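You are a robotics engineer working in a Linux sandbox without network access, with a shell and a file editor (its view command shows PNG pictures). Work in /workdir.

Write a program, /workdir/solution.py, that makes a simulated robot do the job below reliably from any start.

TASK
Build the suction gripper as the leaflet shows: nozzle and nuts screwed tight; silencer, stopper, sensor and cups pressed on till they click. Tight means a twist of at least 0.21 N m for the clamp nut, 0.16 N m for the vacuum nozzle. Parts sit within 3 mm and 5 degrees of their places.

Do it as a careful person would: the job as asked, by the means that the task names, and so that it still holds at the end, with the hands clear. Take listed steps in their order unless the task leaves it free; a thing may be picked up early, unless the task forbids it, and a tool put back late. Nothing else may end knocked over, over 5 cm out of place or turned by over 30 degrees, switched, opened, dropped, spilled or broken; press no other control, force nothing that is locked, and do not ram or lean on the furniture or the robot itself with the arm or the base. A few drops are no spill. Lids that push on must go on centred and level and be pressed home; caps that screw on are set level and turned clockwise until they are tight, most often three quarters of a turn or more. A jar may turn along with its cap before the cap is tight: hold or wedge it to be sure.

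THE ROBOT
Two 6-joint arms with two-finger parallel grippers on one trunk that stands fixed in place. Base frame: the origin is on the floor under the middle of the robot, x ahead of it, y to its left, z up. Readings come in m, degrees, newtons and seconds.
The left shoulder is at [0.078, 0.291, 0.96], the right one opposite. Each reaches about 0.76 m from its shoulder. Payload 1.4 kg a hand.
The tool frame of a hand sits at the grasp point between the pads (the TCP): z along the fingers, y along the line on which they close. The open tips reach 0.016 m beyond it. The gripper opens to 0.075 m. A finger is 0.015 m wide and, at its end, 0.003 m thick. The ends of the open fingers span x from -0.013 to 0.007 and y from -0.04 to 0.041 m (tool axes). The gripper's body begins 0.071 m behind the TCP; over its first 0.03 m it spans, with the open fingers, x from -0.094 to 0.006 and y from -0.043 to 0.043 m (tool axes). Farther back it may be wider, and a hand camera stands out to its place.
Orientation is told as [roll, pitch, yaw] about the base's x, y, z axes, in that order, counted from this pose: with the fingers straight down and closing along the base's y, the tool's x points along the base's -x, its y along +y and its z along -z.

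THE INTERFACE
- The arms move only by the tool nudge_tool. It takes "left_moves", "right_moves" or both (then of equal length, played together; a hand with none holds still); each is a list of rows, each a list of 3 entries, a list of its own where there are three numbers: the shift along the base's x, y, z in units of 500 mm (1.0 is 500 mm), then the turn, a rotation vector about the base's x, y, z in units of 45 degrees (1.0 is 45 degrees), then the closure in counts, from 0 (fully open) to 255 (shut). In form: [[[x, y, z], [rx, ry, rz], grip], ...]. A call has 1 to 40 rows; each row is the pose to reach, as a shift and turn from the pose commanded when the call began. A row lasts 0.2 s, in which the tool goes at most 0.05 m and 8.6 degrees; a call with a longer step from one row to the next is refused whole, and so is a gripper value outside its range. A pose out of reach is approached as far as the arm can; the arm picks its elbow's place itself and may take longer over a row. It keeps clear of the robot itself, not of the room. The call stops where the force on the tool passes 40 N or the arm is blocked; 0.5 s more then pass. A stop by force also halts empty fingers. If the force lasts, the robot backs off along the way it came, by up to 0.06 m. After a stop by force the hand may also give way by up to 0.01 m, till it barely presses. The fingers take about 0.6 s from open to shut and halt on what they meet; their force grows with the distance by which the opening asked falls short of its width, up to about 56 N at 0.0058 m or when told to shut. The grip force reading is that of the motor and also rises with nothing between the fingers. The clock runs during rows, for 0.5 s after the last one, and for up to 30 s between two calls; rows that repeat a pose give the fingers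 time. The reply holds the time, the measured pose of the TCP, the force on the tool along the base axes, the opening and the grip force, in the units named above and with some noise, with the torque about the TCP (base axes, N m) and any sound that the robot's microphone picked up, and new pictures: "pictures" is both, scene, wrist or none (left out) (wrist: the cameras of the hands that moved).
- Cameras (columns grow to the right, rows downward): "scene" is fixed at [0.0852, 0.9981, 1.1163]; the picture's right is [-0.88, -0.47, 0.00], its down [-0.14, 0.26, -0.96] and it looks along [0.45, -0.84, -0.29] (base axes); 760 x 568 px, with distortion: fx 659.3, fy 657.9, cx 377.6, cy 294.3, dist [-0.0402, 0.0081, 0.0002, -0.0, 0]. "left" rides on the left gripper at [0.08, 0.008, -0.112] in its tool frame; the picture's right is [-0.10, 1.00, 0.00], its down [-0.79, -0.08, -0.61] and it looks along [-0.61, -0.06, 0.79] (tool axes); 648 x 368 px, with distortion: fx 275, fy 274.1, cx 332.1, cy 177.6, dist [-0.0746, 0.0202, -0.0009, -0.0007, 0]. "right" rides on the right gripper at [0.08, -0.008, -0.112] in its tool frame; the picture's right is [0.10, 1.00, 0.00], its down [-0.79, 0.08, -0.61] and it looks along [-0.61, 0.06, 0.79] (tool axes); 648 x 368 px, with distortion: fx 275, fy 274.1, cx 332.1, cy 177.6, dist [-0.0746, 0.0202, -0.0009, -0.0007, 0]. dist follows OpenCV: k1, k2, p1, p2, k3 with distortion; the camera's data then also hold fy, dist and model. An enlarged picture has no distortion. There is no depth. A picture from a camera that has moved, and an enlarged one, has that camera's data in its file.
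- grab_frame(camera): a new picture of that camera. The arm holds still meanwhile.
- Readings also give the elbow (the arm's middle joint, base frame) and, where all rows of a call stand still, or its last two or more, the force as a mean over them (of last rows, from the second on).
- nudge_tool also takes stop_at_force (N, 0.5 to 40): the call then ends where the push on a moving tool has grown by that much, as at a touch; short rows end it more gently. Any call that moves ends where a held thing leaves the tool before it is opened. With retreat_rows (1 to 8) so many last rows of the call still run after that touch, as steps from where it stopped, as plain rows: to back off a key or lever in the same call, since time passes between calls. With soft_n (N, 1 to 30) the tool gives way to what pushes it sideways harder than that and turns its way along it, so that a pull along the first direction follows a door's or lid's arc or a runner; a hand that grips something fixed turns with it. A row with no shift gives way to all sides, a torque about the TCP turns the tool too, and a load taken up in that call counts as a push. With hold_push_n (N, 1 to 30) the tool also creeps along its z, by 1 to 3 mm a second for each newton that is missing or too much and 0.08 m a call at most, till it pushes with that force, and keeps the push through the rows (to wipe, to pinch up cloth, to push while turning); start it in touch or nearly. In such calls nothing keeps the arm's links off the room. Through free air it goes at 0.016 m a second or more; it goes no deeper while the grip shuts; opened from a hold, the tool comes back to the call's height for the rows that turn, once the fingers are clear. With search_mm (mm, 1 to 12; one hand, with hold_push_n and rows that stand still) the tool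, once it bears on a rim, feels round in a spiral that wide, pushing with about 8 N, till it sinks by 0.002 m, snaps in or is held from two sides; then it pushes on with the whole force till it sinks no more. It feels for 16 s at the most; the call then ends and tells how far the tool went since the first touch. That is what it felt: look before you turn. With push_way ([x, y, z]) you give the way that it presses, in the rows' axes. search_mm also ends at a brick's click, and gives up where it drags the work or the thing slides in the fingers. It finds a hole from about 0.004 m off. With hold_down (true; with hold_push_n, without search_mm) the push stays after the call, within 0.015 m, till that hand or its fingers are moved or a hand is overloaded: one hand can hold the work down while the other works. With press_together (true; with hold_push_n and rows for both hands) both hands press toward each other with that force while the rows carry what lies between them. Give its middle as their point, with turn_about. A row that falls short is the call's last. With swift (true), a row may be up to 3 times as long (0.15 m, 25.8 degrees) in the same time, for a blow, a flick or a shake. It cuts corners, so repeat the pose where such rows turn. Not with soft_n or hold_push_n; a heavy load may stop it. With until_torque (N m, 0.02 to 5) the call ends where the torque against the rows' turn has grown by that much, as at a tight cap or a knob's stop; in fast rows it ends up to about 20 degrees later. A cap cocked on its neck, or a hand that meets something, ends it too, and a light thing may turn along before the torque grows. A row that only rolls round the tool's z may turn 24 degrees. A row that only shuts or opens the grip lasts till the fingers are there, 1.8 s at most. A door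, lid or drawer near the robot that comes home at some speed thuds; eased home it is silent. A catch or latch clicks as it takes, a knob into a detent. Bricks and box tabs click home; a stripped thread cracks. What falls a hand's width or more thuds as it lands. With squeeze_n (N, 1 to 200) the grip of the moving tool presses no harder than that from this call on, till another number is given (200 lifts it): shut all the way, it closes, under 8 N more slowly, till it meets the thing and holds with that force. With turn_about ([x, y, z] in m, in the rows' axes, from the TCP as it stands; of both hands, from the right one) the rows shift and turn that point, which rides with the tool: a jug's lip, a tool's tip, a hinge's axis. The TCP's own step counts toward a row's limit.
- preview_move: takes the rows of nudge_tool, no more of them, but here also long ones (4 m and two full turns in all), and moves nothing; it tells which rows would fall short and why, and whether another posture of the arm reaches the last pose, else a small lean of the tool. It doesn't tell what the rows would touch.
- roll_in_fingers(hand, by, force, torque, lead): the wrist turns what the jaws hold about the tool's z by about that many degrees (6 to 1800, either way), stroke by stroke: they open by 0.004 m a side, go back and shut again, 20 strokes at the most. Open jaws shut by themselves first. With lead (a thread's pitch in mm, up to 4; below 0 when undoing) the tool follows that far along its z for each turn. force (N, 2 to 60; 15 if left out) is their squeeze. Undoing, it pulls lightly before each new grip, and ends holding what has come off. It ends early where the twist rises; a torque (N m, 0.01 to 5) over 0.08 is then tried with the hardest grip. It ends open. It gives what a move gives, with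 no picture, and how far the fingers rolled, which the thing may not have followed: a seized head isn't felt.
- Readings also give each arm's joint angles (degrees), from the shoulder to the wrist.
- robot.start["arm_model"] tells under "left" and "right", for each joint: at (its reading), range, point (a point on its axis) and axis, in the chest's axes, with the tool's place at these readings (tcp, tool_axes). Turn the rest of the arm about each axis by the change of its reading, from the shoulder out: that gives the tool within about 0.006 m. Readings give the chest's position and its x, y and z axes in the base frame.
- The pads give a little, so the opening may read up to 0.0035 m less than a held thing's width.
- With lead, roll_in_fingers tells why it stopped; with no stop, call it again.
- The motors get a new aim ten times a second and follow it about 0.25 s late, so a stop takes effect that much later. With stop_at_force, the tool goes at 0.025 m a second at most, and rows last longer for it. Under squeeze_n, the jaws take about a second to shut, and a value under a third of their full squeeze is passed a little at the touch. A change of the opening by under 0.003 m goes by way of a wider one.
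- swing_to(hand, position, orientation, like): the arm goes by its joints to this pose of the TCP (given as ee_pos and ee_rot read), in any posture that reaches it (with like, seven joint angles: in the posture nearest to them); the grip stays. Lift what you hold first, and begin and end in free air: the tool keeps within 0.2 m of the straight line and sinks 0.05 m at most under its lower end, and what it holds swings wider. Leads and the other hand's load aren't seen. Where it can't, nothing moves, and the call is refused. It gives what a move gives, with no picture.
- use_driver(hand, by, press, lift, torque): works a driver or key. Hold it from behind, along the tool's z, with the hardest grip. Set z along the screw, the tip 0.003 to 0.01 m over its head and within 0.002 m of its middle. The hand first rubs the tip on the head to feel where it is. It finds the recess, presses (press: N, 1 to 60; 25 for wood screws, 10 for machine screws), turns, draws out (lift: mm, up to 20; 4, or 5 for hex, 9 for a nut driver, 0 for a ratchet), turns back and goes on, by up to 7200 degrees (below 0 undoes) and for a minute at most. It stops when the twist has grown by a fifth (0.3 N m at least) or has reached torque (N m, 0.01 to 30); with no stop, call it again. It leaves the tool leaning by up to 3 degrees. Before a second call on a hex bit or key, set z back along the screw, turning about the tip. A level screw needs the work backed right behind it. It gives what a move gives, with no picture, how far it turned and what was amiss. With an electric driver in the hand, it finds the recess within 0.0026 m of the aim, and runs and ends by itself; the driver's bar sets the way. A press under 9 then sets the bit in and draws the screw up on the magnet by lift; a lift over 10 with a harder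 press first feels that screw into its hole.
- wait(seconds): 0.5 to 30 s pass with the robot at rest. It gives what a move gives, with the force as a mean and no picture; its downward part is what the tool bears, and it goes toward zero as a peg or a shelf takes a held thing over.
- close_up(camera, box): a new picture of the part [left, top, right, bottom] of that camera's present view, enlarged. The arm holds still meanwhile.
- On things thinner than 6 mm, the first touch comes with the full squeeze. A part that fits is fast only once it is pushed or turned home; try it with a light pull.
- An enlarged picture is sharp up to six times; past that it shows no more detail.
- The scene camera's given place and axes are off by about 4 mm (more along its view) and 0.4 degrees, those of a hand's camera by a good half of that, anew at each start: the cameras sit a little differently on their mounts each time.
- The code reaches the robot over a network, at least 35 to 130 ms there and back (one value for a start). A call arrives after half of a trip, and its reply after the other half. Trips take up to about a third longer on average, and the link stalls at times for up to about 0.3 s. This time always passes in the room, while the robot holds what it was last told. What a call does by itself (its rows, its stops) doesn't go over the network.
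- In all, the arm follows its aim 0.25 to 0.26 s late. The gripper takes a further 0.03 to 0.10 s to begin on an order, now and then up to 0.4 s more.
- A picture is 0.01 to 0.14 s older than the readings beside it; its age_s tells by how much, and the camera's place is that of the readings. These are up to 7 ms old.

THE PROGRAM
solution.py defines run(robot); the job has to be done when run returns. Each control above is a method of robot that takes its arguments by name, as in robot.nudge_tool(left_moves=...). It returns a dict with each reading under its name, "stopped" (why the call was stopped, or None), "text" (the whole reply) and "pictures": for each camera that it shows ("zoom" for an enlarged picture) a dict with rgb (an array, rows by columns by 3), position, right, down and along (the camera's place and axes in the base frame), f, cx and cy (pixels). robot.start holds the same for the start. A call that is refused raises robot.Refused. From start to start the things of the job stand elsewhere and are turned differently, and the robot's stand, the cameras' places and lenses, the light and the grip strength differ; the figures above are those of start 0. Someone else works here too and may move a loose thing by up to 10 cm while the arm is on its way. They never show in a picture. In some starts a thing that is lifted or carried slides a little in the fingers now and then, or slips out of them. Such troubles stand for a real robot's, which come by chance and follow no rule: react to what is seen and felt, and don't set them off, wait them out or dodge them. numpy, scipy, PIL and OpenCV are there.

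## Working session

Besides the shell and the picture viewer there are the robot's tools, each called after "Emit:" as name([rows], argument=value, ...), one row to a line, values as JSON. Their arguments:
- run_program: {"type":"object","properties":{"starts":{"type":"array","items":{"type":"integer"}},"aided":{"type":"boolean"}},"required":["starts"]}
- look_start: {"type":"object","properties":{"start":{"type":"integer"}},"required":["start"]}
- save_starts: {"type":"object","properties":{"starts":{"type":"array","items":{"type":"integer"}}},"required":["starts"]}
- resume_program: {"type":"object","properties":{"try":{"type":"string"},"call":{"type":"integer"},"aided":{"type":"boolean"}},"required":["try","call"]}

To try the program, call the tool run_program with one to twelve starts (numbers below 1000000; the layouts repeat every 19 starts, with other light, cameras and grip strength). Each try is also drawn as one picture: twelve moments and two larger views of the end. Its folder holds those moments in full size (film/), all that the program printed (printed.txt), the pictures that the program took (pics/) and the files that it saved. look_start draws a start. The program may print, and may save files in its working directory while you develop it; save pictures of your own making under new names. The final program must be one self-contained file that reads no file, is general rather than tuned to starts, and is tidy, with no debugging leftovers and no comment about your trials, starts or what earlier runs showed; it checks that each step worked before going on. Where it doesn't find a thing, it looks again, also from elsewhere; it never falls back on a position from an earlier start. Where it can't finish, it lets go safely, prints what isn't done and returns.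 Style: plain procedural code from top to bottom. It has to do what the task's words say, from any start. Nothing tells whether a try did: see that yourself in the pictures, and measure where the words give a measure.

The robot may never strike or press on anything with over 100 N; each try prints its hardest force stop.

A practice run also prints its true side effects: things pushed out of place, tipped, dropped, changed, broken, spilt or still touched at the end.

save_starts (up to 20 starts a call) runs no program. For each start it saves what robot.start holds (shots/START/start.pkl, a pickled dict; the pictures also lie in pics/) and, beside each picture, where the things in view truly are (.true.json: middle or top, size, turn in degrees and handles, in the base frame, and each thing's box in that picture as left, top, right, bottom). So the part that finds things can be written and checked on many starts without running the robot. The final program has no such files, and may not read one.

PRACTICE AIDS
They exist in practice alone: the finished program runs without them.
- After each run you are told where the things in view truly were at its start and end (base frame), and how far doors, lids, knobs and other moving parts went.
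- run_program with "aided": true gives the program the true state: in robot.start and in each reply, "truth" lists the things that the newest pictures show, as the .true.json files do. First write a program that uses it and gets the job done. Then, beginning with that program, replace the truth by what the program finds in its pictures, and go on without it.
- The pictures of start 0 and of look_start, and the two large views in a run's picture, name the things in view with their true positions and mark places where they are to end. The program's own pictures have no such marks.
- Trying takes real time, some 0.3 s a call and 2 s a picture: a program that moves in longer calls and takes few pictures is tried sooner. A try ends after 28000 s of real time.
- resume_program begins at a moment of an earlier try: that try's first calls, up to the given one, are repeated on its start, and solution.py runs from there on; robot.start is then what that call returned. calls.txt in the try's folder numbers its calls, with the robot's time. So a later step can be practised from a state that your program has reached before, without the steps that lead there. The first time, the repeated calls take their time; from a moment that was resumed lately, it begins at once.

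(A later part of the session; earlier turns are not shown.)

```bash
cd /workdir; cat src/90_assembly.py src/95_job.py
```

```text
# ---------------------------------------------------------------- the leaflet's steps

def new_step(kind, x, y, z, yaw, depth, host=0):
    """A part's seat (mm, degrees) on the part of the host step, and how far it goes on from the first touch."""
    return dict(kind=kind, seat=flat_pose(x * MM, y * MM, z * MM, yaw * DEG), depth=depth * MM, host=host, part=None, done=False)


ARM_KINDS = ("long", "long", "short", "short")
STEPS = ([new_step("hub", 0, 0, 0, 0, 0), new_step("nozzle", 0, 0, PLATE, 0, 11)]
         + [new_step(kind, x, y, PLATE, yaw, 26.3) for kind, (x, y, yaw) in zip(ARM_KINDS, STUDS)]
         + [new_step("nut", x, y, PLATE + ARM_THICK, 0, 11.5) for x, y, _ in STUDS]
         + [new_step("silencer", 0, 0, PLATE + 26, 0, 6.5), new_step("stopper", 0, RING_Y, 2, 0, 9), new_step("sensor", 0, -RING_Y, 2, 0, 9)]
         + [new_step("cup", POST[kind], 0, 30, 0, 8, host=2 + k) for k, kind in enumerate(ARM_KINDS)])
TIGHT = {"nozzle": 0.16, "nut": 0.21}
PRESSED = ("silencer", "stopper", "sensor", "cup")
# How high a threaded part rests before it is turned, and how far it goes down in a turn.
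THREAD = {"nozzle": 6.2 * MM, "nut": 7.5 * MM}
PITCH = {"nozzle": 1.5 * MM, "nut": 1.25 * MM}
OUTSPREAD = np.vstack([COARSE["hub"]] + [apply(step["seat"], COARSE[step["kind"]]) for step in STEPS[2:6]])


def host_of(step):
    return STEPS[step["host"]]["part"]


def seat_of(step):
    return host_of(step)["pose"] @ step["seat"]


def footprint(points, step=0.014):
    return points[np.unique(np.floor(points[:, :2] / step), axis=0, return_index=True)[1]]


def hub_way(goal):
    start = parts[0]["pose"]
    return np.array([nudged(start, difference(goal, start) * share) for share in np.linspace(0, 1, 11)])


def hub_strain(stands):
    """How far hub poses are from letting an upright hand work at every stud; zero where they do with room to spare."""
    strain = np.zeros(len(stands))
    for step in STEPS[1:6]:
        seats = stands @ step["seat"]
        stud, end = seats[:, :3, 3], (seats @ pose([POST.get(step["kind"], 0) * MM, 0, 0]))[:, :3, 3]
        strain += np.min([ramp(np.abs(stretch(hand, stud) - 0.35), 0.1, 0.125) for hand in HANDS], axis=0) ** 2
        strain += np.min([ramp(stretch(hand, end), 0.54, 0.6) for hand in HANDS], axis=0) ** 2
        strain += ramp(stud[:, 0], 0.31, 0.28) ** 2 + ramp(end[:, 0], 0.26, 0.22) ** 2
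        if step["kind"] in POST:
            rooms = [solve(hand, seats @ flat_pose(0.018, 0, 0.05, yaw) @ pinch(0))[1] for hand in HANDS for yaw in (0, np.pi)]
            strain += ramp(np.max(rooms, axis=0), 8 * DEG, 0) ** 2
    return strain


def choose_stand():
    """The pose for the hub that suits the work and is reached with the least shifting of it and of other parts."""
    here = parts[0]["pose"]
    places = here[:2, 3] + lattice(np.arange(-16, 8), np.arange(-16, 17)) * 0.02
    yaws = np.arange(-90, 91, 15) * DEG
    stands = flat_poses(places, yaw_of(here) + yaws)
    strain = hub_strain(stands)
    shift = norm(stands[:, :2, 3] - here[:2, 3]) + 0.06 * np.abs(np.tile(yaws, len(places)))
    cost = 5 * strain + 100 * (strain >= 1) + 6 * shift + 1.5 * (shift > MM)
    cost += 100 * (room_at(apply_each(stands, footprint(OUTSPREAD, 0.025))).min(1) < 0.012)
    loose = [part for part in parts[1:] if part["state"] == "loose"]
    best = (np.inf, here, [], apply(here, footprint(OUTSPREAD))[:, :2])
    for k in np.argsort(cost)[:900]:
        if cost[k] >= best[0]:
            break
        swept = apply_each(hub_way(stands[k]), footprint(COARSE["hub"]))
        area = np.vstack([*swept[1:], apply(stands[k], footprint(OUTSPREAD))])[:, :2]
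        tree = cKDTree(area)
        in_way = [part for part in loose if tree.query(apply(part["pose"], COARSE[part["kind"]][::3])[:, :2])[0].min() < 0.022]
        total = cost[k] + len(in_way) + 100 * (room_at(swept[2:]).min() < 0.008)
        if total < best[0]:
            best = (total, stands[k], in_way, area)
    log("stand", best[1][:2, 3], "%.0f cost %.1f" % (yaw_of(best[1]) / DEG, best[0]), [part["kind"] for part in best[2]])  #dbg
    return best[1:]


def slide_hub(goal):
    """Takes the hub by its middle stud, or by the tight nozzle, and slides it as far toward the goal as one grip allows."""
    hub, way, tree, options = parts[0], hub_way(goal), obstacles(parts[0], *mounted()), []
    points = np.vstack([apply(inverse(hub["pose"]) @ part["pose"], FINE[part["kind"]]) for part in [hub] + mounted()])
    studs = cKDTree(apply(hub["pose"], points[(points[:, 2] > 0.014) & (norm(points[:, :2]) > 0.02)]))
    level, width = (0.023, 0.027) if STEPS[1]["part"] else (0.021, 0.01)
    for hand in HANDS:
        for lean in LEANS[3:11]:
            holds = pose(UP * level) @ TURNS @ pinch(lean)
            costs = effort(hand, (way[:, None] @ holds).reshape(-1, 4, 4), width + 0.014, tree).reshape(len(way), -1)
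            costs[0] += effort(hand, way[0] @ holds, width + 0.014, studs)
            for hold, column in zip(holds, np.maximum.accumulate(costs).T):
                count = np.isfinite(column).sum()
                if count > 1:
                    cost = column[count - 1] + lean / 10 - 2 * count
                    options.append(dict(hand=hand, hold=inverse(hold), opening=width + 0.014, width=width, lean=lean, rank=0, cost=cost, count=count))
    if not options:
        raise Trouble("no hand can take the hub")
    grasp = min(options, key=lambda option: option["cost"])
    hand = grasp["hand"]
    pick_up(hub, grasp)
    follow(hand, solve(hand, hub_way(goal)[:grasp["count"]] @ inverse(grasp["hold"]))[0], 0.3, free=False, push=-2)
    release_hub(hand)
    log("  slid", grasp["count"], mm(difference(hub["pose"], goal)))  #dbg


def release_hub(hand):
    T = tool_pose(hand) @ parts[0]["in hand"]
    let_go(hand, "loose", flat_pose(*T[:2, 3], BENCH, yaw_of(T)))
    look_over(hand, parts[0])


def set_up_hub():
    """Brings the hub within reach of upright hands and clears the room that the gripper will take."""
    for _ in range(6):
        goal, in_way, bench["reserved"] = choose_stand()
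        for part in sorted(in_way, key=lambda part: part["pose"][0, 3]):
            bring(part, [(hand, heading) for hand in HANDS for heading in (0, np.pi)])
        if norm(difference(goal, parts[0]["pose"])) < 0.01:
            return
        slide_hub(goal)
    raise Trouble("the hub does not come to its place")


def approach(step, hand, hold, width, tree):
    """The easiest turn of a held part about its seat, and its cost."""
    turns = TURNS[:1] if step["kind"] in POST else TURNS
    poses = seat_of(step) @ turns @ inverse(hold)
    cost = effort(hand, pose(UP * 2 * MM) @ poses, width + 7 * MM, tree)
    cost[solve(hand, pose(UP * (step["depth"] + 0.008)) @ poses)[1] < 0] = np.inf
    return turns[cost.argmin()], cost.min()


def fetch(steps):
    """Picks up a part for one of these like steps, after standing it somewhere handier if need be."""
    kind = steps[0]["kind"]
    for _ in range(4):
        loose = [part for part in parts if part["kind"] == kind and part["state"] == "loose"]
        if not loose:
            raise Trouble("no %s is to be seen" % kind)
        options = []
        for part in loose:
            tree = obstacles(part)
            for grasp in grasps("left", part) + grasps("right", part) if upright(part["pose"]) else []:
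                if grasp["rank"] == 0 and 0 <= grasp["lean"] <= 28:
                    options += [(grasp["cost"] + approach(step, grasp["hand"], grasp["hold"], grasp["width"], tree)[1], step, part, grasp)
                                for step in steps]
        cost, step, part, grasp = min(options, key=lambda option: option[0], default=(np.inf, None, None, None))
        if np.isfinite(cost):
            pick_up(part, grasp)
            return step, grasp["hand"]
        step, part = min(((step, part) for step in steps for part in loose), key=lambda pair: norm((seat_of(pair[0]) - pair[1]["pose"])[:3, 3]))
        along, height, width, _ = GRIPS[kind][0]
        tree = obstacles(part)
        takers = [(hand, heading) for hand in HANDS for heading in (0, np.pi) for lean in (0, 14, 21)
                  if np.isfinite(approach(step, hand, inverse(flat_pose(along * MM, 0, height * MM, heading) @ pinch(lean)), width * MM, tree)[1])]
        if not takers:
            raise Trouble("no hand reaches the seat of the %s" % kind)
        bring(part, set(takers))
    raise Trouble("the %s can't be brought to hand" % kind)


def wiggle(hand, goal, point, radius, force):
    """Stirs the tool about the goal while it bears down, so that a part which hangs on an edge slips on."""
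    rows = []
    for k in range(19):
        swing = radius * np.sin(k * np.pi / 18) ** 0.5 * np.array([np.cos(k), np.sin(k), 0])
        q = solve(hand, nudged(goal, np.r_[swing, swing[1] * 3, -swing[0] * 3, radius * 8 * np.sin(k * np.pi / 6)]))[0]
        rows.append(q + lead(hand, q, 0) + force * bearing_down(hand, q, point))
    play(hand, rows)


def aim_at(hand, step):
    """A close look round a seat, to set right what little its place may be off."""
    hub, seat = parts[0], seat_of(step)
    picture = snap(hand, seat[:3, 3], 0.11)
    found, quality = refine(picture, "assembly", hub["pose"], hub["pose"], [1.5 * MM, 1.5 * MM, 0.15 * MM, 0.1 * DEG, 0.1 * DEG, 0.4 * DEG],
                            others=in_the_way(hand, hub), slack=3 * MM)
    show(picture, "assembly", found, quality, in_the_way(hand, hub))  #dbg
    log("  aim %.2f" % quality, mm(difference(found @ inverse(hub["pose"]) @ seat, seat)))  #dbg
    if quality > 0.3:
        level = flat_pose(0, 0, 0, yaw_of(found))
        relocate(hub, shifted(level, ((found - level) @ inverse(hub["pose"]) @ seat)[:3, 3]))


def set_on(hand, step):
    """Lowers the held part onto its stud or into its hole, as far as it goes without force."""
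    arm, kind, depth = arms[hand], step["kind"], step["depth"]
    part, rest, offset = arm["load"], THREAD.get(kind, MM), np.zeros(3)

    def goal(rise):
        return shifted(seat_of(step), UP * rise + offset) @ spin @ inverse(part["in hand"])

    def height():
        log("  at", mm(difference(tool_pose(hand) @ part["in hand"], seat_of(step) @ spin)))  #dbg
        return (tool_pose(hand) @ part["in hand"] - seat_of(step))[2, 3] - offset[2]

    def check_grip():
        seen = look_at_load(hand)
        best, cost = approach(step, hand, part["in hand"], part["width"] - 2 * MM, obstacles())
        if not seen or not np.isfinite(cost):
            raise Trouble("the %s sits badly between the fingers" % kind)
        return best

    def dip():
        """Only the shoulder moves for the last few millimetres, so that stiction can't throw the part off its way."""
        shoulder = np.eye(6)[1]
        for _ in range(2):
            aim_at(hand, step)
            way = jacobian(hand, arm["joints"], apply(goal(depth), point))[:3, 1]
            settle(hand, shifted(goal(depth), way / way[2] * 4.5 * MM), point, 0.25 * MM, 1.5 * MM, way=way)
        log("  from", offset / MM); height()  #dbg
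        q = arm["joints"]
        play(hand, [q + shoulder * sunk * MM / -way[2] + lead(hand, q, shoulder) for sunk in (1, 2.5, 4, 5, 6, 7, 9, 11, 12)])

    spin = check_grip()
    travel(hand, above(hand, goal(depth), 0.025))
    for attempt in range(1, 10):
        glide(hand, goal(depth + 0.006), 0.25)
        check_grip()
        point = part["in hand"][:3, 3]
        dip()
        early = np.clip(height() - depth, -2 * MM, 6 * MM)
        if early > -2 * MM:
            wiggle(hand, goal(depth - 0.003), point, 0.006, 4)
        if height() < depth - 2 * MM:
            early = 0
            glide(hand, goal(rest - 0.004), 0.15, free=False)
            for radius, force in ((0.004, 4), (0.006, 5), (0.008, 6)):
                if height() > rest + 1.3 * MM and not clicked():
                    wiggle(hand, goal(rest), point, radius, force)
            if height() < rest + (3 if kind in PRESSED else 2) * MM or clicked():
                return goal(0)
        # The camera is least sure along its line of sight, and the height of the touch tells how far it was out.
        # Further tries also spread over a widening spiral.
        sight = tool_pose(hand)[:3, :3] @ (point - camera_seat(hand, arm["calibration"])[:3, 3])
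        offset = sight / sight[2] * (offset[2] + early) + turn(UP * 2.4 * attempt)[0] * np.sqrt(attempt - 1) * 0.9 * MM
        relax(hand)
    raise Trouble("the %s does not go on" % kind)


def clicked():
    return any("snap" in sound or "click" in sound for sound in sounds)


def click_home(hand, goal):
    part = arms[hand]["load"]
    for force in (4, 8, 11, 14, 18, 22, 26):
        if not clicked():
            press(hand, goal, part["in hand"][:3, 3], [force - 2, force, force])
            log("  press", force, mm(difference(tool_pose(hand), goal)))  #dbg
    if not clicked():
        relax(hand)
        raise Trouble("the %s did not click" % part["kind"])


def inspect(hand, step):
    """Measures a part that has been put on, from where the hub has just been observed: how high it sits, and an arm's turn."""
    part, kind, T = step["part"], step["kind"], step["part"]["pose"]
    picture = snap(hand, apply(T, middle_of(kind)), size_of(kind) + 0.03)
    prior = shifted(seat_of(step), UP * (T - seat_of(step))[2, 3])
    spread = [0.3 * MM, 0.3 * MM, (3 if kind in TIGHT else 0.3) * MM, 0.1 * DEG, 0.1 * DEG, 3 * DEG]
    found, quality = refine(picture, kind, T, prior, spread, others=in_the_way(hand, part), slack=4 * MM)
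    show(picture, kind, found, quality, standing(part))  #dbg
    log("  inspect %s %.2f" % (kind, quality), mm(difference(found, seat_of(step))))  #dbg
    if quality > 0.3 and kind not in PRESSED:
        relocate(part, found if kind in POST else shifted(prior, UP * (found - prior)[2, 3]))
    return quality > 0.3


def confirm(step):
    """Makes sure by sight that a part is on its seat."""
    hand = nearer_hand(seat_of(step)[:3, 3])
    look_over(hand, parts[0])
    for roll in (60, -60, None):
        if inspect(hand, step):
            return
        if roll:
            travel(hand, viewpoint(hand, seat_of(step)[:3, 3], 0.22, 0, roll))
            observe(hand, parts[0], 0.012)
    step["part"]["state"] = "lost"
    step.update(part=None, done=False)
    raise Trouble("the %s is not on its seat" % step["kind"])


def screw_tight(step):
    """Runs a nut down in quick, lightly gripped strokes until it is nearly home. Then turns it on bit by bit, bearing down
    so that the bench holds the hub, while the roll joint's lag behind its aim measures the twist."""
    part, kind = step["part"], step["kind"]
    _, level, width, _ = GRIPS[kind][0]
    hand = min(HANDS, key=lambda hand: abs(stretch(hand, seat_of(step)[:3, 3]) - 0.34))
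    arm = arms[hand]

    def rise():
        return np.clip((part["pose"] - seat_of(step))[2, 3], 0, THREAD[kind])

    def at(angle):
        stud = seat_of(step)[:3, 3]
        return flat_pose(*stud[:2], stud[2] + rise() + (level + 0.5) * MM, bearing(hand, stud) + angle * DEG) @ pinch(0)

    def arc(start, end):
        return solve(hand, np.array([at(angle) for angle in np.linspace(start, end, int(abs(end - start) / 8) + 2)[1:]]))[0]

    def look():
        if not (observe(hand, parts[0], 0.012) and inspect(hand, step)):
            raise Trouble("the %s is not where it was" % kind)

    def tighten():
        """One firm stroke. Gives the angle reached and whether the twist has stayed well over what is asked."""
        angle, twists, tight = 100, [0, 0], False
        set_grip(hand, 0)
        press(hand, at(angle), PAD, [5, 10, 15, 20])
        while angle > -98 and not tight:
            turn_by = 7 if max(twists[-2:]) < 0.16 and angle < 95 else 3
            q = arc(angle, angle - turn_by)[-1]
            play(hand, [q + lead(hand, q, 0) + 20 * bearing_down(hand, q, PAD)] * 2)
            twists.append((arm["joints"] - arm["command"] + lead(hand, q, -1))[5] * STIFFNESS[5])
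            angle -= turn_by
            tight = min(twists[-2:]) > TIGHT[kind] + 0.16 or twists[-1] > 0.5
        log("  twists", np.array(twists[2:]))  #dbg
        relax(hand)
        return angle, tight

    park(OTHER[hand])
    set_grip(hand, (width + 12) * MM)
    travel(hand, above(hand, at(100), 0.035))
    look()
    glide(hand, at(100), 0.3)
    rises = [np.inf, np.inf]
    for _ in range(22):
        look()
        rises.append(rise())
        settle(hand, at(100), PAD, 0.9 * MM, 1.3 * MM, 1.2 * DEG)
        free_turn = min(200, 360 * (min(rises) / PITCH[kind] - 0.6))
        if free_turn < 50 or rises[-3] - rises[-1] < 0.3 * MM:
            angle, tight = tighten()
        else:
            angle, tight = 100 - free_turn, False
            set_grip(hand, 0, 9)
            follow(hand, arc(100, angle), free=False, push=3 if rise() > THREAD[kind] - MM else 1)
        set_grip(hand, (width + 12) * MM)
        if tight and rise() < 2.2 * MM:
            relocate(part, seat_of(step))
            step["done"] = True
            return withdraw(hand)
        follow(hand, arc(angle, 100))
    raise Trouble("the %s does not come tight" % kind)


def mount(kind):
    """Does one of the open steps for this kind of part."""
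    steps = [step for step in STEPS if step["kind"] == kind and not step["done"]]
    step = next((step for step in steps if step["part"]), None)
    if step is None:
        step, hand = fetch(steps)
        look_over(hand, parts[0])
        if step["host"]:
            inspect(hand, STEPS[step["host"]])
        sounds.clear()
        try:
            goal = set_on(hand, step)
            if kind in PRESSED:
                click_home(hand, goal)
        except Trouble:
            if not (kind in PRESSED and clicked()):
                raise
        step["part"] = arms[hand]["load"]
        let_go(hand, "mounted", shifted(seat_of(step), UP * THREAD.get(kind, 0)))
    confirm(step)
    if kind in TIGHT:
        screw_tight(step)
    step["done"] = True


# ---------------------------------------------------------------- the job

def wake_up():
    blank = np.zeros(MAP.shape[:2], np.uint8)
    bench.update(bare=blank.copy(), seen=blank.copy(), relief=blank, stands=[])
    parts[:] = [dict(kind="hub", pose=flat_pose(0.5, 0.1), state="lost")]
    sightings.clear()
    for step in STEPS:
        step.update(part=None, done=False)
    STEPS[0].update(part=parts[0], done=True)
    relocate(parts[0], parts[0]["pose"])
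    for hand in HANDS:
        arms[hand] = new_arm()
        balance_white(hand)
    take_readings(robot.start)
    for hand in HANDS:
        anchor(hand, np.clip(arms[hand]["joints"], LOWEST, HIGHEST))
        sight_fingers(hand)


def free_hand(hand):
    """After a mishap: puts back what the hand still holds, or notes where it was lost."""
    arm, part = arms[hand], arms[hand]["load"]
    if part is parts[0]:
        return release_hub(hand)
    if part:
        set_grip(hand, 0)
        if is_holding(hand):
            withdraw(hand)
            return put_down(hand, part["pose"])
        part.update(state="lost", pose=tool_pose(hand) @ part["in hand"])
        arm["load"] = None
    if tool_pose(hand)[2, 3] < SAFE:
        if is_holding(hand) and arm["grip"] == 255:
            set_grip(hand, arm["opening"] + 0.013)
        withdraw(hand)


def take_stock(attempt):
    """Frees the hands, finds all that is not known to be anywhere, and readies the hub."""
    for hand in HANDS:
        free_hand(hand)
    hub = parts[0]
    tour = [(hand, x + 0.04 * np.sin(attempt), y + 0.05 * np.sin(2 * attempt), roll + 40 * np.sin(4 * attempt)) for hand, x, y, roll in TOUR]
    if hub["state"] == "lost":
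        relocate(hub, find_hub(tour))
        hub["state"] = "loose"
        bench["stands"].append(np.r_[hub["pose"][:2, 3], yaw_of(hub["pose"])])
    for hand in HANDS:
        if good_sightings(hand) < 6:
            study_hub(hand)
    gone = [part for part in parts if part["state"] == "lost"]
    parts[:] = [part for part in parts if part["state"] != "lost"]
    for part in gone:
        survey(views_round(part["pose"][:3, 3]))
    if any(missing(kind) for kind in NEEDED):
        survey(tour[::-1])
        log("missing", {kind: missing(kind) for kind in NEEDED if missing(kind)})  #dbg
        checkpoint("survey")  #dbg
    set_up_hub()


def open_steps():
    return [step["kind"] for step in STEPS if not step["done"]]


def build():
    setbacks = 0
    while open_steps() and setbacks < 12:
        try:
            take_stock(setbacks)
            while open_steps():
                checkpoint(str(17 - len(open_steps())))  #dbg
                mount(open_steps()[0])
                setbacks = 0
        except (Trouble, robot.Refused) as trouble:
            print("Beginning again:", trouble)
            log("TROUBLE", trouble)  #dbg
            setbacks += 1


def run(the_robot):
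    global robot
    robot = the_robot
    wake_up()
    build()
    for action in (free_hand, free_hand, park):
        for hand in HANDS:
            try:
                action(hand)
            except (Trouble, robot.Refused) as trouble:
                print("While clearing the hands:", trouble)
    print("Not done: " + ", ".join(open_steps()) if open_steps() else "The suction gripper is built.")
```

```bash
cd /workdir; for r in runs/020_start*; do echo $r $(grep -c TROUBLE $r/trace.txt); grep TROUBLE $r/trace.txt | cut -c1-90 | awk '{k=$0; sub(/^[^T]*TROUBLE/,"",k); if(k!=p) print "   "$0; p=k}' ; done
```

```text
runs/020_start20 13
   357 676s TROUBLE the left arm does not come to its place
   1216 2210s TROUBLE the nut is not on its seat
   1305 2402s TROUBLE no nut is to be seen
   1587 3047s TROUBLE no hand can take the nut
runs/020_start22 12
   484 911s TROUBLE the long does not go on
   1234 2057s TROUBLE the left arm does not come to its place
   1427 2354s TROUBLE the long does not go on
runs/020_start23 4
   160 339s TROUBLE the hub is no longer where it was
   218 446s TROUBLE the hub plate is not to be seen
   512 983s TROUBLE the short is no longer where it was
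runs/020_start26 15
   167 352s TROUBLE the hub is no longer where it was
   210 429s TROUBLE the nozzle sits badly between the fingers
   944 1814s TROUBLE the nut lies differently than planned
   1343 2615s TROUBLE no hand can take the silencer
runs/020_start27 0
runs/020_start28 13
   938 1739s TROUBLE the nut is not on its seat
   1173 2228s TROUBLE no nut is to be seen
runs/020_start29 12
   1088 2045s TROUBLE the nut is not on its seat
   1170 2194s TROUBLE the nut is not where it was
   1184 2220s TROUBLE the nut is not on its seat
   1257 2383s TROUBLE no nut is to be seen
   1524 2991s TROUBLE no hand can take the nut
runs/020_start30 13
   218 450s TROUBLE the right arm does not come to its place
   1344 2640s TROUBLE no hand can take the sensor
runs/020_start31 12
   219 429s TROUBLE the nozzle is not on its seat
   293 590s TROUBLE no nozzle is to be seen
   730 1582s TROUBLE the right arm was stopped: stopped in row 20 (right hand): the arm was b
   778 1696s TROUBLE no nozzle is to be seen
runs/020_start33 16
   297 575s TROUBLE the long sits badly between the fingers
   399 726s TROUBLE the left arm does not come to its place
   579 1036s TROUBLE the left arm was stopped: stopped in row 11 (left hand): the held thing 
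   1102 2018s TROUBLE the nut is not on its seat
   1319 2428s TROUBLE no hand can take the nut
runs/020_start35 14
   149 316s TROUBLE the hub is no longer where it was
   1370 2695s TROUBLE the stopper is no longer where it was
   1380 2714s TROUBLE no hand can take the stopper
runs/020_start36 3
   155 314s TROUBLE the hub is no longer where it was
   1269 2452s TROUBLE the sensor sits badly between the fingers
```

```bash
cd /workdir; cat src/70_survey.py; cat src/40_motion.py
```

```text
# ---------------------------------------------------------------- finding things on the bench

NEEDED = {"long": 2, "short": 2, "cup": 4, "sensor": 1, "stopper": 1, "silencer": 1, "nut": 4, "nozzle": 1}
# What gives each part away from afar: a patch's colour, its radius, and its height when standing or lying (mm).
PATCHES = {"long": ("blue", 11, [11]), "short": ("green", 11, [11]), "cup": ("orange", 17, [20]), "sensor": ("yellow", 9, [53, 9]),
           "stopper": ("red", 9, [16]), "silencer": ("brass", 9, [14]), "nut": ("black", 12, [11]), "nozzle": ("steel", 12, [16])}
# Places to look at, for the left hand and mirrored for the right, with the hand's roll.
OVERVIEWS = [(0.5, 0.1, 0), (0.64, 0.2, 0), (0.6, 0.42, -60), (0.31, 0.42, 0), (0.47, 0.45, 70), (0.31, 0.12, 0)]
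TOUR = [(hand, x, y * SIDE[hand], roll * SIDE[hand]) for hand in HANDS for x, y, roll in OVERVIEWS]


def disc(radius):
    size = 2 * round(radius / CELL) + 1
    return cv2.getStructuringElement(cv2.MORPH_ELLIPSE, (size, size))


def blurred(layer, radius):
    return cv2.filter2D(layer.astype(np.float32), -1, disc(radius) / disc(radius).sum())


def overview(hand, x, y, roll):
    park(OTHER[hand])
    if arms[hand]["grip"] < 250:
        set_grip(hand, MM)
    travel(hand, viewpoint(hand, np.array([x, y, BENCH]), 0.34, -5, roll, SAFE + 0.03), SAFE + 0.02)
    return snap(hand)


def plan_view(picture, colour, height):
    """How well each cell of the map, at that height over the bench, shows a colour, and whether it is in view."""
    uv = project(picture, np.dstack([MAP, np.full(MAP.shape[:2], BENCH + height)]))
    in_view = in_frame(picture, uv) & (sample(picture["mask"], uv) == 0) & (norm(MAP - picture["pose"][:2, 3]) < 0.5)
    return sample(likeness(picture["tone"], colour).astype(np.float32), uv) * in_view, in_view


def chart_bench(pictures):
    """Maps the bench's outline and what is fixed on it: all that is neither bare wood nor a known part."""
    top, under = np.zeros_like(bench["bare"]), np.zeros_like(bench["bare"])
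    for kind, T in standing():
        under[cells_of(apply(T, FINE[kind]))] = 1
        for picture in pictures:
            hull = cv2.convexHull(np.clip(project(picture, apply(T, FINE[kind])), -999, 1999).astype(np.int32))
            cv2.fillConvexPoly(picture["mask"], hull, 2)
    bench["bare"] |= cv2.dilate(under, disc(0.004))
    for picture in pictures:
        bench["seen"] |= plan_view(picture, "any", 0)[1]
    rims = cv2.findContours(cv2.morphologyEx(bench["bare"], cv2.MORPH_OPEN, disc(0.016)), cv2.RETR_EXTERNAL, cv2.CHAIN_APPROX_SIMPLE)[0]
    if not rims:
        raise Trouble("the bench is not to be seen")
    cv2.fillConvexPoly(top, cv2.convexHull(max(rims, key=cv2.contourArea)), 1)
    fixed = cv2.morphologyEx(cv2.erode(top, disc(0.01)) & bench["seen"] & ~bench["bare"], cv2.MORPH_OPEN, disc(0.006))
    # Narrow things are low racks. A broad one may be the leaflet, which rises steeply from its near edge.
    broad = cv2.morphologyEx(cv2.morphologyEx(fixed, cv2.MORPH_CLOSE, disc(0.008)), cv2.MORPH_OPEN, np.ones((30, 60), np.uint8))
    height = np.minimum(2.2 * CELL * np.cumsum(np.maximum.accumulate(broad), axis=0), 0.28)
    every = np.s_[::2, ::2]
    tops = np.dstack([MAP, BENCH + 0.016 + height])[every][(fixed[every] + height[every] > 0) & (height[every] < 0.2)]
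    bench.update(fixtures=np.vstack([tops, tops - UP * 0.01]), relief=np.maximum(cv2.dilate(height, disc(0.016)) - 0.06, 0),
                 room=cv2.distanceTransform(top & cv2.morphologyEx(bench["bare"], cv2.MORPH_CLOSE, disc(0.006)), cv2.DIST_L2, 5) * CELL)


def patches(pictures, kind):
    """The places where a round patch of the part's colour stands out from the wood, clearest first."""
    colour, radius, heights = PATCHES[kind]
    found = []
    for height in heights:
        shown, in_view = np.sum([plan_view(picture, colour, height * MM) for picture in pictures], axis=0)
        shown /= np.maximum(in_view, 1)
        score = (blurred(shown, radius * MM) - blurred(shown, 2.5 * radius * MM)) * (blurred(bench["bare"], 0.04) > 0.52)
        peaks = (score > 0.12) & (score >= cv2.dilate(score, disc(2 * radius * MM)))
        blobs, _, middles = cv2.connectedComponentsWithStats((score > 0.12).astype(np.uint8))[1:]
        places = middles[blobs[peaks], ::-1] * CELL + MAP[0, 0] if kind in POST else MAP[peaks]
        found += [(value, np.r_[place, BENCH + height * MM]) for value, place in zip(score[peaks], places)]
    log("patches", kind, np.sort([value for value, _ in found])[::-1][:12])  #dbg
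    return [place for _, place in sorted(found, key=lambda item: -item[0])[:14]]


def lying_pose(kind):
    """How a round part rests on its side: on the edge of its outline that is nearest to its middle."""
    profile = np.vstack([part["profile"] for part in SHAPES[kind]])
    tilts = np.arange(50, 131) * DEG
    depth = (np.outer(np.sin(tilts), profile[:, 0]) - np.outer(np.cos(tilts), profile[:, 1])).max(1)
    k = np.argmin(depth + np.cos(tilts) * FINE[kind][:, 2].mean() + ramp(np.abs(tilts - np.pi / 2), 0, 1) * (kind != "cup"))
    return pose([0, 0, depth[k]], turn([0, tilts[k], 0]))


def identify(kind, patch):
    """Looks closely at a patch and tries the part there, standing, then lying. Gives the best pose and how well it fits."""
    hand = nearer_hand(patch)
    park(OTHER[hand])
    travel(hand, viewpoint(hand, patch, 0.27 if kind in POST else 0.22))
    mark = np.array([POST.get(kind, 0) / 2, 0, PATCHES[kind][2][0]]) * MM
    picture = snap(hand, patch, size_of(kind) * 1.5 + 0.035)
    span = 0.02 + mark[0]

    def guesses(rest, turns):
        place = on_level(picture, project(picture, patch), BENCH + apply(rest, mark)[2])
        return [shifted(spin @ rest, place - apply(spin @ rest, mark)) for spin in turns]

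    best = locate(picture, kind, guesses(np.eye(4), TURNS if kind in POST else TURNS[:1]), span, tilt=0.1 * DEG, others=standing(), tries=3)
    if best[1] < 0.7 and kind not in POST:
        lying = locate(picture, kind, guesses(lying_pose(kind), TURNS), span, 2 * MM, 8 * DEG, standing(), tries=4)
        best = lying if lying[1] > best[1] + 0.05 else best
    log("  try", kind, patch, "%.2f" % best[1], "" if upright(best[0]) else "lying")  #dbg
    return best


def missing(kind):
    return NEEDED[kind] - sum(part["kind"] == kind and part["state"] != "lost" for part in parts)


def survey(views):
    """Looks over the bench from these views, then closely at what may be a missing part."""
    pictures = [overview(*view) for view in views]
    for p in pictures: robot.log[p["call"]][2]["overview"] = True  #dbg
    for picture in pictures:
        bench["bare"] |= cv2.morphologyEx((plan_view(picture, "wood", 0)[0] > 0.5).astype(np.uint8), cv2.MORPH_OPEN, disc(0.006))

    def is_new(point):
        return min(norm(apply(T, COARSE[kind])[:, :2] - point[:2]).min() for kind, T in standing()) > 0.01

    for kind in NEEDED:
        doubtful = []
        for patch in patches(pictures, kind) if missing(kind) else []:
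            if missing(kind) and is_new(patch):
                T, quality = identify(kind, patch)
                if quality > 0.62:
                    parts.append(dict(kind=kind, pose=T, state="loose"))
                elif quality > (0.42 if PATCHES[kind][0] in HUES else 0.54):
                    doubtful.append((quality, T))
        for _, T in sorted(doubtful, key=lambda item: -item[0]):
            if missing(kind) and is_new(apply(T, middle_of(kind))):
                parts.append(dict(kind=kind, pose=T, state="loose"))
    chart_bench(pictures)


def views_round(place):
    return [(nearer_hand(place), min(place[0], 0.66), place[1], roll) for roll in (-70, 0, 70)]


def find_hub(views):
    """Knows the hub by its red and its yellow ring."""
    for view in views:
        picture = overview(*view)
        centres = []
        for colour in ("red", "yellow"):
            rings = cv2.dilate((plan_view(picture, colour, PLATE * MM)[0] > 0.15).astype(np.uint8), disc(0.01))
            centres.append(cv2.connectedComponentsWithStats(rings)[3][1:, ::-1] * CELL + MAP[0, 0])
        for red, yellow in ((red, yellow) for red in centres[0] for yellow in centres[1]):
            if abs(norm(red - yellow) - 2 * RING_Y * MM) < 0.016:
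                T = flat_pose(*(red + yellow) / 2, BENCH, np.arctan2(yellow[0] - red[0], red[1] - yellow[1]))
                found, quality = measure_hub(view[0], T, rough=True)[1:]
                if quality > 0.55:
                    return flat_pose(*found[:2, 3], BENCH, yaw_of(found))
    raise Trouble("the hub plate is not to be seen")


# ---------------------------------------------------------------- moving the soft arms

class Trouble(Exception):
    """A step has failed and has to be begun again."""


def take_readings(reply):
    for hand in HANDS:
        a, s = reply[hand + "_joint angles"], SIDE[hand]
        q = np.array([-s * a[0], a[1], a[3], a[4], s * (a[5] - 90), s * a[6]]) * DEG
        T, points, axes = chain(hand, q)
        read = pose(reply[hand + "_ee_pos"], Rotation.from_euler("xyz", reply[hand + "_ee_rot"], degrees=True).as_matrix() @ DOWN)
        rows = np.vstack([10 * np.cross(axes, T[:3, 3] - points).T, axes.T, np.eye(6)])
        miss = np.r_[difference(read, T) * [10, 10, 10, 1, 1, 1], np.zeros(6)]
        arms[hand].update(joints=q + np.linalg.lstsq(rows, miss, rcond=None)[0], opening=reply[hand + "_grip_width"])
    if reply.get("heard"):
        sounds.append(str(reply["heard"]))
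        log("heard", reply["heard"])  #dbg
    return reply


def play(hand, commands, **options):
    """Sends motor aims, one a row."""
    arm = arms[hand]
    arm["parked"] = False
    aims = [arm["command"]]
    for q in commands:
        step = difference(chain(hand, q)[0], chain(hand, aims[-1])[0])
        aims += list(np.linspace(aims[-1], q, int(max(norm(step[:3]) / 0.046, norm(step[3:]) / (8 * DEG))) + 2)[1:])
    for first in range(1, len(aims), 20):
        batch = aims[first:first + 20]
        start = chain(hand, arm["command"])[0]
        steps = [difference(chain(hand, q)[0], start) for q in batch]
        rows = [[(d[:3] / 0.5).tolist(), (d[3:] / (45 * DEG)).tolist(), arm["grip"]] for d in steps]
        reply = take_readings(robot.nudge_tool(**{hand + "_moves": rows}, **options))
        arm["command"] = batch[-1]
        robot.note(h=hand, cmd=batch[-1], q=arm["joints"], T=tool_pose(hand))  #dbg
        if reply["stopped"]:
            arm.update(command=arm["joints"], adrift=True)
            raise Trouble("the %s arm was stopped: %s" % (hand, reply["stopped"]))


def anchor(hand, q):
    """An absolute move in free air, after which the commanded pose is known again."""
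    T, s, d = chain(hand, q)[0], SIDE[hand], q / DEG
    take_readings(robot.swing_to(hand=hand, position=T[:3, 3].tolist(),
                                 orientation=Rotation.from_matrix(T[:3, :3] @ DOWN).as_euler("xyz", degrees=True).tolist(),
                                 like=np.array([-s * d[0], d[1], 0, d[2], d[3], 90 + s * d[4], s * d[5]]).tolist()))
    arms[hand].update(command=q, adrift=False)


def lead(hand, q, way):
    """How far the aim has to run ahead of joints that slide that way (-1 to 1); with 0 it leaves them at rest."""
    forward, back = arms[hand]["friction"] * (LAG + LAG_PER_BURDEN * np.abs(burden(q)))
    return (forward - back) / 2 + way * (forward + back) / 2


def bearing_down(hand, q, point):
    """How far the aim has to lie beyond the joints for each newton with which a point of the tool pushes down."""
    return jacobian(hand, q, apply(tool_pose(hand, q), point))[2] / -STIFFNESS


def follow(hand, path, speed=1.0, free=True, push=0.0):
    """Runs along motor angles, easing in and out. In free air it learns the joints' friction from where they end."""
    arm = arms[hand]
    path = np.vstack([arm["joints"], path])
    poses = [chain(hand, q)[0] for q in path]
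    steps = np.array([difference(b, a) for a, b in zip(poses, poses[1:])])
    length = np.r_[0, np.cumsum(np.maximum(norm(steps[:, :3]) / 0.036, norm(steps[:, 3:]) / (7 * DEG)) + 1e-6)]
    count = int(length[-1] / speed) + 4
    pace = np.minimum(1, np.minimum(np.arange(1, count + 1) / 2.5, np.arange(count, 0, -1) / 4.5))
    marks = np.r_[0, np.cumsum(pace)] / pace.sum() * length[-1]
    aims = np.stack([np.interp(marks, length, column) for column in path.T], 1)
    ways = np.tanh(np.diff(aims, axis=0) / pace[:, None] / (0.08 * DEG))
    rows = list(zip(aims[1:], ways)) + [(aims[-1], ways[-1]), (aims[-1], 0)]
    play(hand, [q + lead(hand, q, way) + (push and push * bearing_down(hand, q, PAD)) for q, way in rows])
    short = aims[-1] - arm["joints"]
    if np.abs(short).max() > 3 * DEG:
        arm["adrift"] = True
        log("adrift", hand, short / DEG, aims[-1] / DEG)  #dbg
    elif free:
        for j in np.flatnonzero(np.abs(ways[-3:].mean(0)) > 0.99):
            row = int(ways[-1, j] < 0)
            arm["friction"][row, j] = np.clip(arm["friction"][row, j] + 0.15 * short[j] / DEG * ways[-1, j], 0.5, 1.7)


def glide(hand, goal, speed=0.4, free=True):
    """Moves the tool along a straight line."""
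    start = tool_pose(hand)
    step = difference(goal, start)
    q, room = solve(hand, np.array([nudged(start, step * s) for s in np.linspace(0, 1, 13)[1:]]))
    if room.min() < -5 * DEG:
        raise Trouble("out of the %s arm's reach" % hand)
    follow(hand, q, speed, free)


def inch(hand, change, boost):
    """A small move of the joints: a ramp for those that go far enough to slide evenly, a pulse for the others."""
    q = arms[hand]["joints"]
    way, size = np.sign(change), np.abs(change)
    rest = lead(hand, q, 0)
    slide = lead(hand, q, way) + way * boost / 2
    pulse = rest + 1.5 * (slide - rest) + change / 0.45
    ramp_rows = [q + change / 2 + slide, q + change + slide, q + change + slide]
    pulse_rows = [q + rest, q + pulse, q + rest]
    play(hand, [np.where(size > 0.4 * DEG, a, b) for a, b in zip(ramp_rows, pulse_rows)] + [q + change + rest])
    return arms[hand]["joints"] - q


def correction(hand, goal, point, gauge):
    """The least change of the joints that brings a point of the tool to where the goal has it, and the miss by the gauge."""
    T = tool_pose(hand)
    miss = gauge @ np.r_[apply(goal, point) - apply(T, point), difference(goal, T)[3:]]
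    J = gauge @ jacobian(hand, arms[hand]["joints"], apply(T, point))
    ease = np.array([0.2, 0.3, 0.3, 1.2, 1.2, 1.2]) * DEG * max(1, norm(miss) / 2)
    used = np.ones(6)
    for _ in range(3):
        change = np.linalg.solve((J * used).T @ (J * used) + np.diag(ease ** -2), (J * used).T @ miss)
        used = np.abs(change) > np.array([0.1, 0.1, 0.15, 0.03, 0.03, 0.12]) * DEG
    return change * used, max(norm(miss[:2]), np.abs(miss[2:]).max())


def settle(hand, goal, point, across, height, tilt=0.8 * DEG, way=UP):
    """Works a point of the tool onto the line that runs that way through its goal, against the joints' stiction.
    Each joint is pushed harder or softer by how it answered."""
    gauge, boost = np.diag(1 / np.array([across, across, height, tilt, tilt, tilt])), np.zeros(6)
    gauge[:2, 2] = -way[:2] / way[2] / across
    for attempt in range(20):
        change, miss = correction(hand, goal, point, gauge)
        if miss < 1 + attempt / 8:
            robot.note(settle=(attempt, miss, across))  #dbg
            return
        boost += np.clip((change - inch(hand, change, boost)) * np.sign(change), -0.3 * DEG, 0.15 * DEG)
    arms[hand]["adrift"] = True
    raise Trouble("the %s arm does not come to its place" % hand)


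def set_grip(hand, opening, squeeze=200):
    arms[hand]["grip"] = int(np.clip(round(255 * (1 - opening / 0.075)), 0, 255))
    play(hand, [arms[hand]["command"]] * 2, squeeze_n=squeeze)


def press(hand, goal, point, forces):
    """Holds the tool toward the goal while a point of it pushes down with these forces, one a row."""
    q = solve(hand, goal)[0]
    play(hand, [q + lead(hand, q, 0) + force * bearing_down(hand, q, point) for force in forces])


def relax(hand):
    q = arms[hand]["joints"]
    play(hand, np.linspace(arms[hand]["command"], q + lead(hand, q, 0), 4)[1:])
```

```bash
cd /workdir; show(){ awk -v a=$2 -v b=$3 '$1>=a && $1<=b' runs/020_start$1/trace.txt | cut -c1-110; echo; }; show 20 1180 1216; show 28 905 938; show 29 1055 1088; show 33 1070 1102; show 31 190 219
```

```text
1180 2153s   seen nut 0.82 [-0.92 -0.27  0.3   0.01  0.02 -0.02]
1187 2164s   width 26.4 [-0.3  -0.9   0.88 -0.11  0.19 -0.04]
1189 2167s   seen assembly 0.73 [-0.52  0.8   0.23 -0.01  0.01 -0.22]
1190 2167s   in hand 0.85 [-0.79 -0.24 -0.25 -0.06 -0.35 -0.  ]
1193 2173s   in hand 0.87 [ 0.42 -0.01 -0.43 -0.01  0.39 -0.  ]
1194 2173s   aim 0.72 [-0.94 -0.33 -0.1   0.02  0.04  0.11]
1199 2179s   aim 0.72 [-0.15  0.12 -0.1   0.02  0.04 -0.03]
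1199 2179s   from [0. 0. 0.]
1199 2179s   at [ 1.71 -0.77 15.91 -0.17  0.2   0.06]
1200 2182s   at [-1.02  0.26  8.32  0.32  1.2   0.09]
1200 2182s   at [-1.02  0.26  8.32  0.32  1.2   0.09]
1201 2184s   at [-0.1   0.09  9.13 -0.04  0.23  0.11]
1202 2189s   at [0.14 0.57 8.66 0.01 0.02 0.79]
1202 2189s   at [0.14 0.57 8.66 0.01 0.02 0.79]
1202 2189s   at [0.14 0.57 8.66 0.01 0.02 0.79]
1208 2197s   seen assembly 0.69 [ 0.82  0.57  0.14  0.    0.01 -0.05]
1209 2197s   inspect nut 0.06 [ 0.02 -0.01  7.73  0.    0.    0.  ]
1211 2202s   seen assembly 0.65 [ 0.99  1.45 -0.67  0.   -0.07  0.09]
1212 2202s   inspect nut 0.14 [ 0.09  0.08  5.6  -0.    0.   -0.  ]
1215 2210s   seen assembly 0.67 [ 0.11 -1.41 -0.72 -0.02  0.02 -0.04]
1216 2210s   inspect nut 0.21 [-0.22  0.14  5.59 -0.   -0.   -0.  ]
1216 2210s TROUBLE the nut is not on its seat

906 1691s   width 26.6 [ 2.41  0.59  3.1   0.1  -0.73 -0.02]
908 1695s   seen assembly 0.84 [ 0.74 -0.5   0.14  0.01 -0.07 -0.28]
909 1695s   in hand 0.88 [-2.03 -0.46  0.32 -0.13 -1.12 -0.01]
912 1701s   in hand 0.87 [ 0.84  0.07 -0.53 -0.04  1.23  0.  ]
913 1701s   aim 0.75 [-0.28  0.35 -0.08  0.04  0.03  0.02]
918 1707s   aim 0.78 [ 1.   -0.09 -0.02  0.02  0.    0.07]
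922 1713s   from [0. 0. 0.]
922 1713s   at [ 2.82 -0.15 17.13  0.09 -0.21 -0.01]
923 1716s   at [-1.29  0.42  7.69  0.1   1.04  0.02]
923 1716s   at [-1.29  0.42  7.69  0.1   1.04  0.02]
924 1718s   at [-0.17  0.37  8.54  0.1  -0.2   0.01]
924 1718s   at [-0.17  0.37  8.54  0.1  -0.2   0.01]
924 1718s   at [-0.17  0.37  8.54  0.1  -0.2   0.01]
924 1718s   at [-0.17  0.37  8.54  0.1  -0.2   0.01]
930 1726s   seen assembly 0.81 [-0.81 -0.26  0.06  0.02 -0.03 -0.06]
931 1726s   inspect nut 0.00 [ 0.   0.   7.5 -0.  -0.   0. ]
933 1731s   seen assembly 0.77 [ 0.68  0.18 -0.03 -0.05 -0.05 -0.05]
934 1731s   inspect nut 0.11 [ 0.04  0.12  4.53 -0.    0.   -0.  ]
937 1739s   seen assembly 0.76 [ 0.86  0.05 -0.37 -0.04 -0.03 -0.03]
938 1739s   inspect nut 0.21 [ 0.09 -0.28  3.41  0.01  0.    0.  ]
938 1739s TROUBLE the nut is not on its seat

1058 2000s   width 26.5 [ 0.31  0.79  1.24 -0.48  0.17  0.25]
1060 2004s   seen assembly 0.80 [-0.45  2.2  -0.37  0.1   0.02 -0.2 ]
1061 2004s   in hand 0.90 [-0.74 -0.   -0.5   0.05  1.23 -0.01]
1064 2010s   in hand 0.88 [ 0.07 -0.04 -0.2   0.04 -0.08 -0.  ]
1065 2010s   aim 0.63 [-0.49  0.27 -0.04  0.04 -0.01 -0.04]
1070 2016s   aim 0.66 [ 0.41  0.21  0.01  0.05 -0.    0.12]
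1072 2020s   from [0. 0. 0.]
1072 2020s   at [ 2.48 -0.34 15.77 -0.13 -0.18  0.01]
1073 2022s   at [-1.62 -0.12  7.8  -0.02  1.13 -0.  ]
1073 2022s   at [-1.62 -0.12  7.8  -0.02  1.13 -0.  ]
1074 2024s   at [-0.85  0.03  8.38 -0.04  0.35  0.  ]
1074 2024s   at [-0.85  0.03  8.38 -0.04  0.35  0.  ]
1074 2024s   at [-0.85  0.03  8.38 -0.04  0.35  0.  ]
1074 2024s   at [-0.85  0.03  8.38 -0.04  0.35  0.  ]
1080 2033s   seen assembly 0.74 [-0.79 -1.42 -0.59  0.12  0.08 -0.25]
1081 2033s   inspect nut 0.08 [ 0.05 -0.07  7.7   0.    0.    0.  ]
1083 2038s   seen assembly 0.65 [ 1.19  1.52 -0.09  0.17  0.08  0.  ]
1084 2038s   inspect nut 0.11 [-0.05  0.07  4.39 -0.   -0.   -0.  ]
1087 2045s   seen assembly 0.74 [ 0.08 -0.28 -1.57  0.12  0.07  0.3 ]
1088 2045s   inspect nut 0.06 [-0.02 -0.04  5.71  0.   -0.   -0.  ]
1088 2045s TROUBLE the nut is not on its seat

1072 1964s   aim 0.55 [ 0.47  0.73  0.07  0.01 -0.04 -0.02]
1083 1979s   from [0. 0. 0.]
1083 1979s   at [ 0.96 -1.95 16.54 -0.1   0.15  0.13]
1084 1982s   at [ 0.92 -0.47 12.85  0.73  0.11 -0.07]
1085 1986s   at [-2.33 -3.18  6.83 -0.61  0.31  0.46]
1086 1988s   at [-1.45 -2.46  7.29  0.    0.08 -0.29]
1086 1988s   at [-1.45 -2.46  7.29  0.    0.08 -0.29]
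1086 1988s   at [-1.45 -2.46  7.29  0.    0.08 -0.29]
1086 1988s   at [-1.45 -2.46  7.29  0.    0.08 -0.29]
1094 2006s   seen assembly 0.73 [ 0.45  1.06  0.36 -0.01 -0.02  0.35]
1095 2006s   inspect nut 0.12 [ 0.09 -0.01  8.39  0.    0.    0.  ]
1097 2010s   seen assembly 0.70 [-0.8   0.94 -0.07 -0.11  0.03  0.13]
1098 2010s   inspect nut 0.17 [-0.07 -0.03  5.76  0.   -0.   -0.  ]
1101 2018s   seen assembly 0.75 [ 0.72 -0.64  0.43  0.03 -0.03  0.05]
1102 2018s   inspect nut 0.22 [-0.11 -0.11  5.5   0.   -0.   -0.  ]
1102 2018s TROUBLE the nut is not on its seat

190 386s   aim 0.80 [-0.43  0.05 -0.06  0.03  0.03  0.08]
201 401s   aim 0.74 [ 0.76 -0.47 -0.15  0.    0.01 -0.04]
203 404s   from [0. 0. 0.]
203 404s   at [ 2.24  0.12 15.64 -0.22 -0.65  0.09]
204 406s   at [-2.72  0.64  4.92 -0.19  0.76  0.12]
204 406s   at [-2.72  0.64  4.92 -0.19  0.76  0.12]
205 408s   at [ 0.88 -0.01  3.99 -0.03  0.01  0.08]
205 408s   at [ 0.88 -0.01  3.99 -0.03  0.01  0.08]
205 408s   at [ 0.88 -0.01  3.99 -0.03  0.01  0.08]
205 408s   at [ 0.88 -0.01  3.99 -0.03  0.01  0.08]
211 418s   seen assembly 0.65 [ 0.24  0.25 -0.31  0.05  0.    0.  ]
212 418s   inspect nozzle 0.11 [ 0.03 -0.07  6.74  0.    0.    0.  ]
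214 422s   seen assembly 0.54 [-0.13  0.03  0.02  0.05 -0.02 -0.09]
215 422s   inspect nozzle 0.01 [ 0.01 -0.03  7.36  0.    0.   -0.  ]
218 429s   seen assembly 0.62 [ 0.61  0.09 -0.49 -0.02  0.01  0.18]
219 429s   inspect nozzle 0.03 [ 0.05  0.01  7.76 -0.    0.    0.  ]
219 429s TROUBLE the nozzle is not on its seat
```

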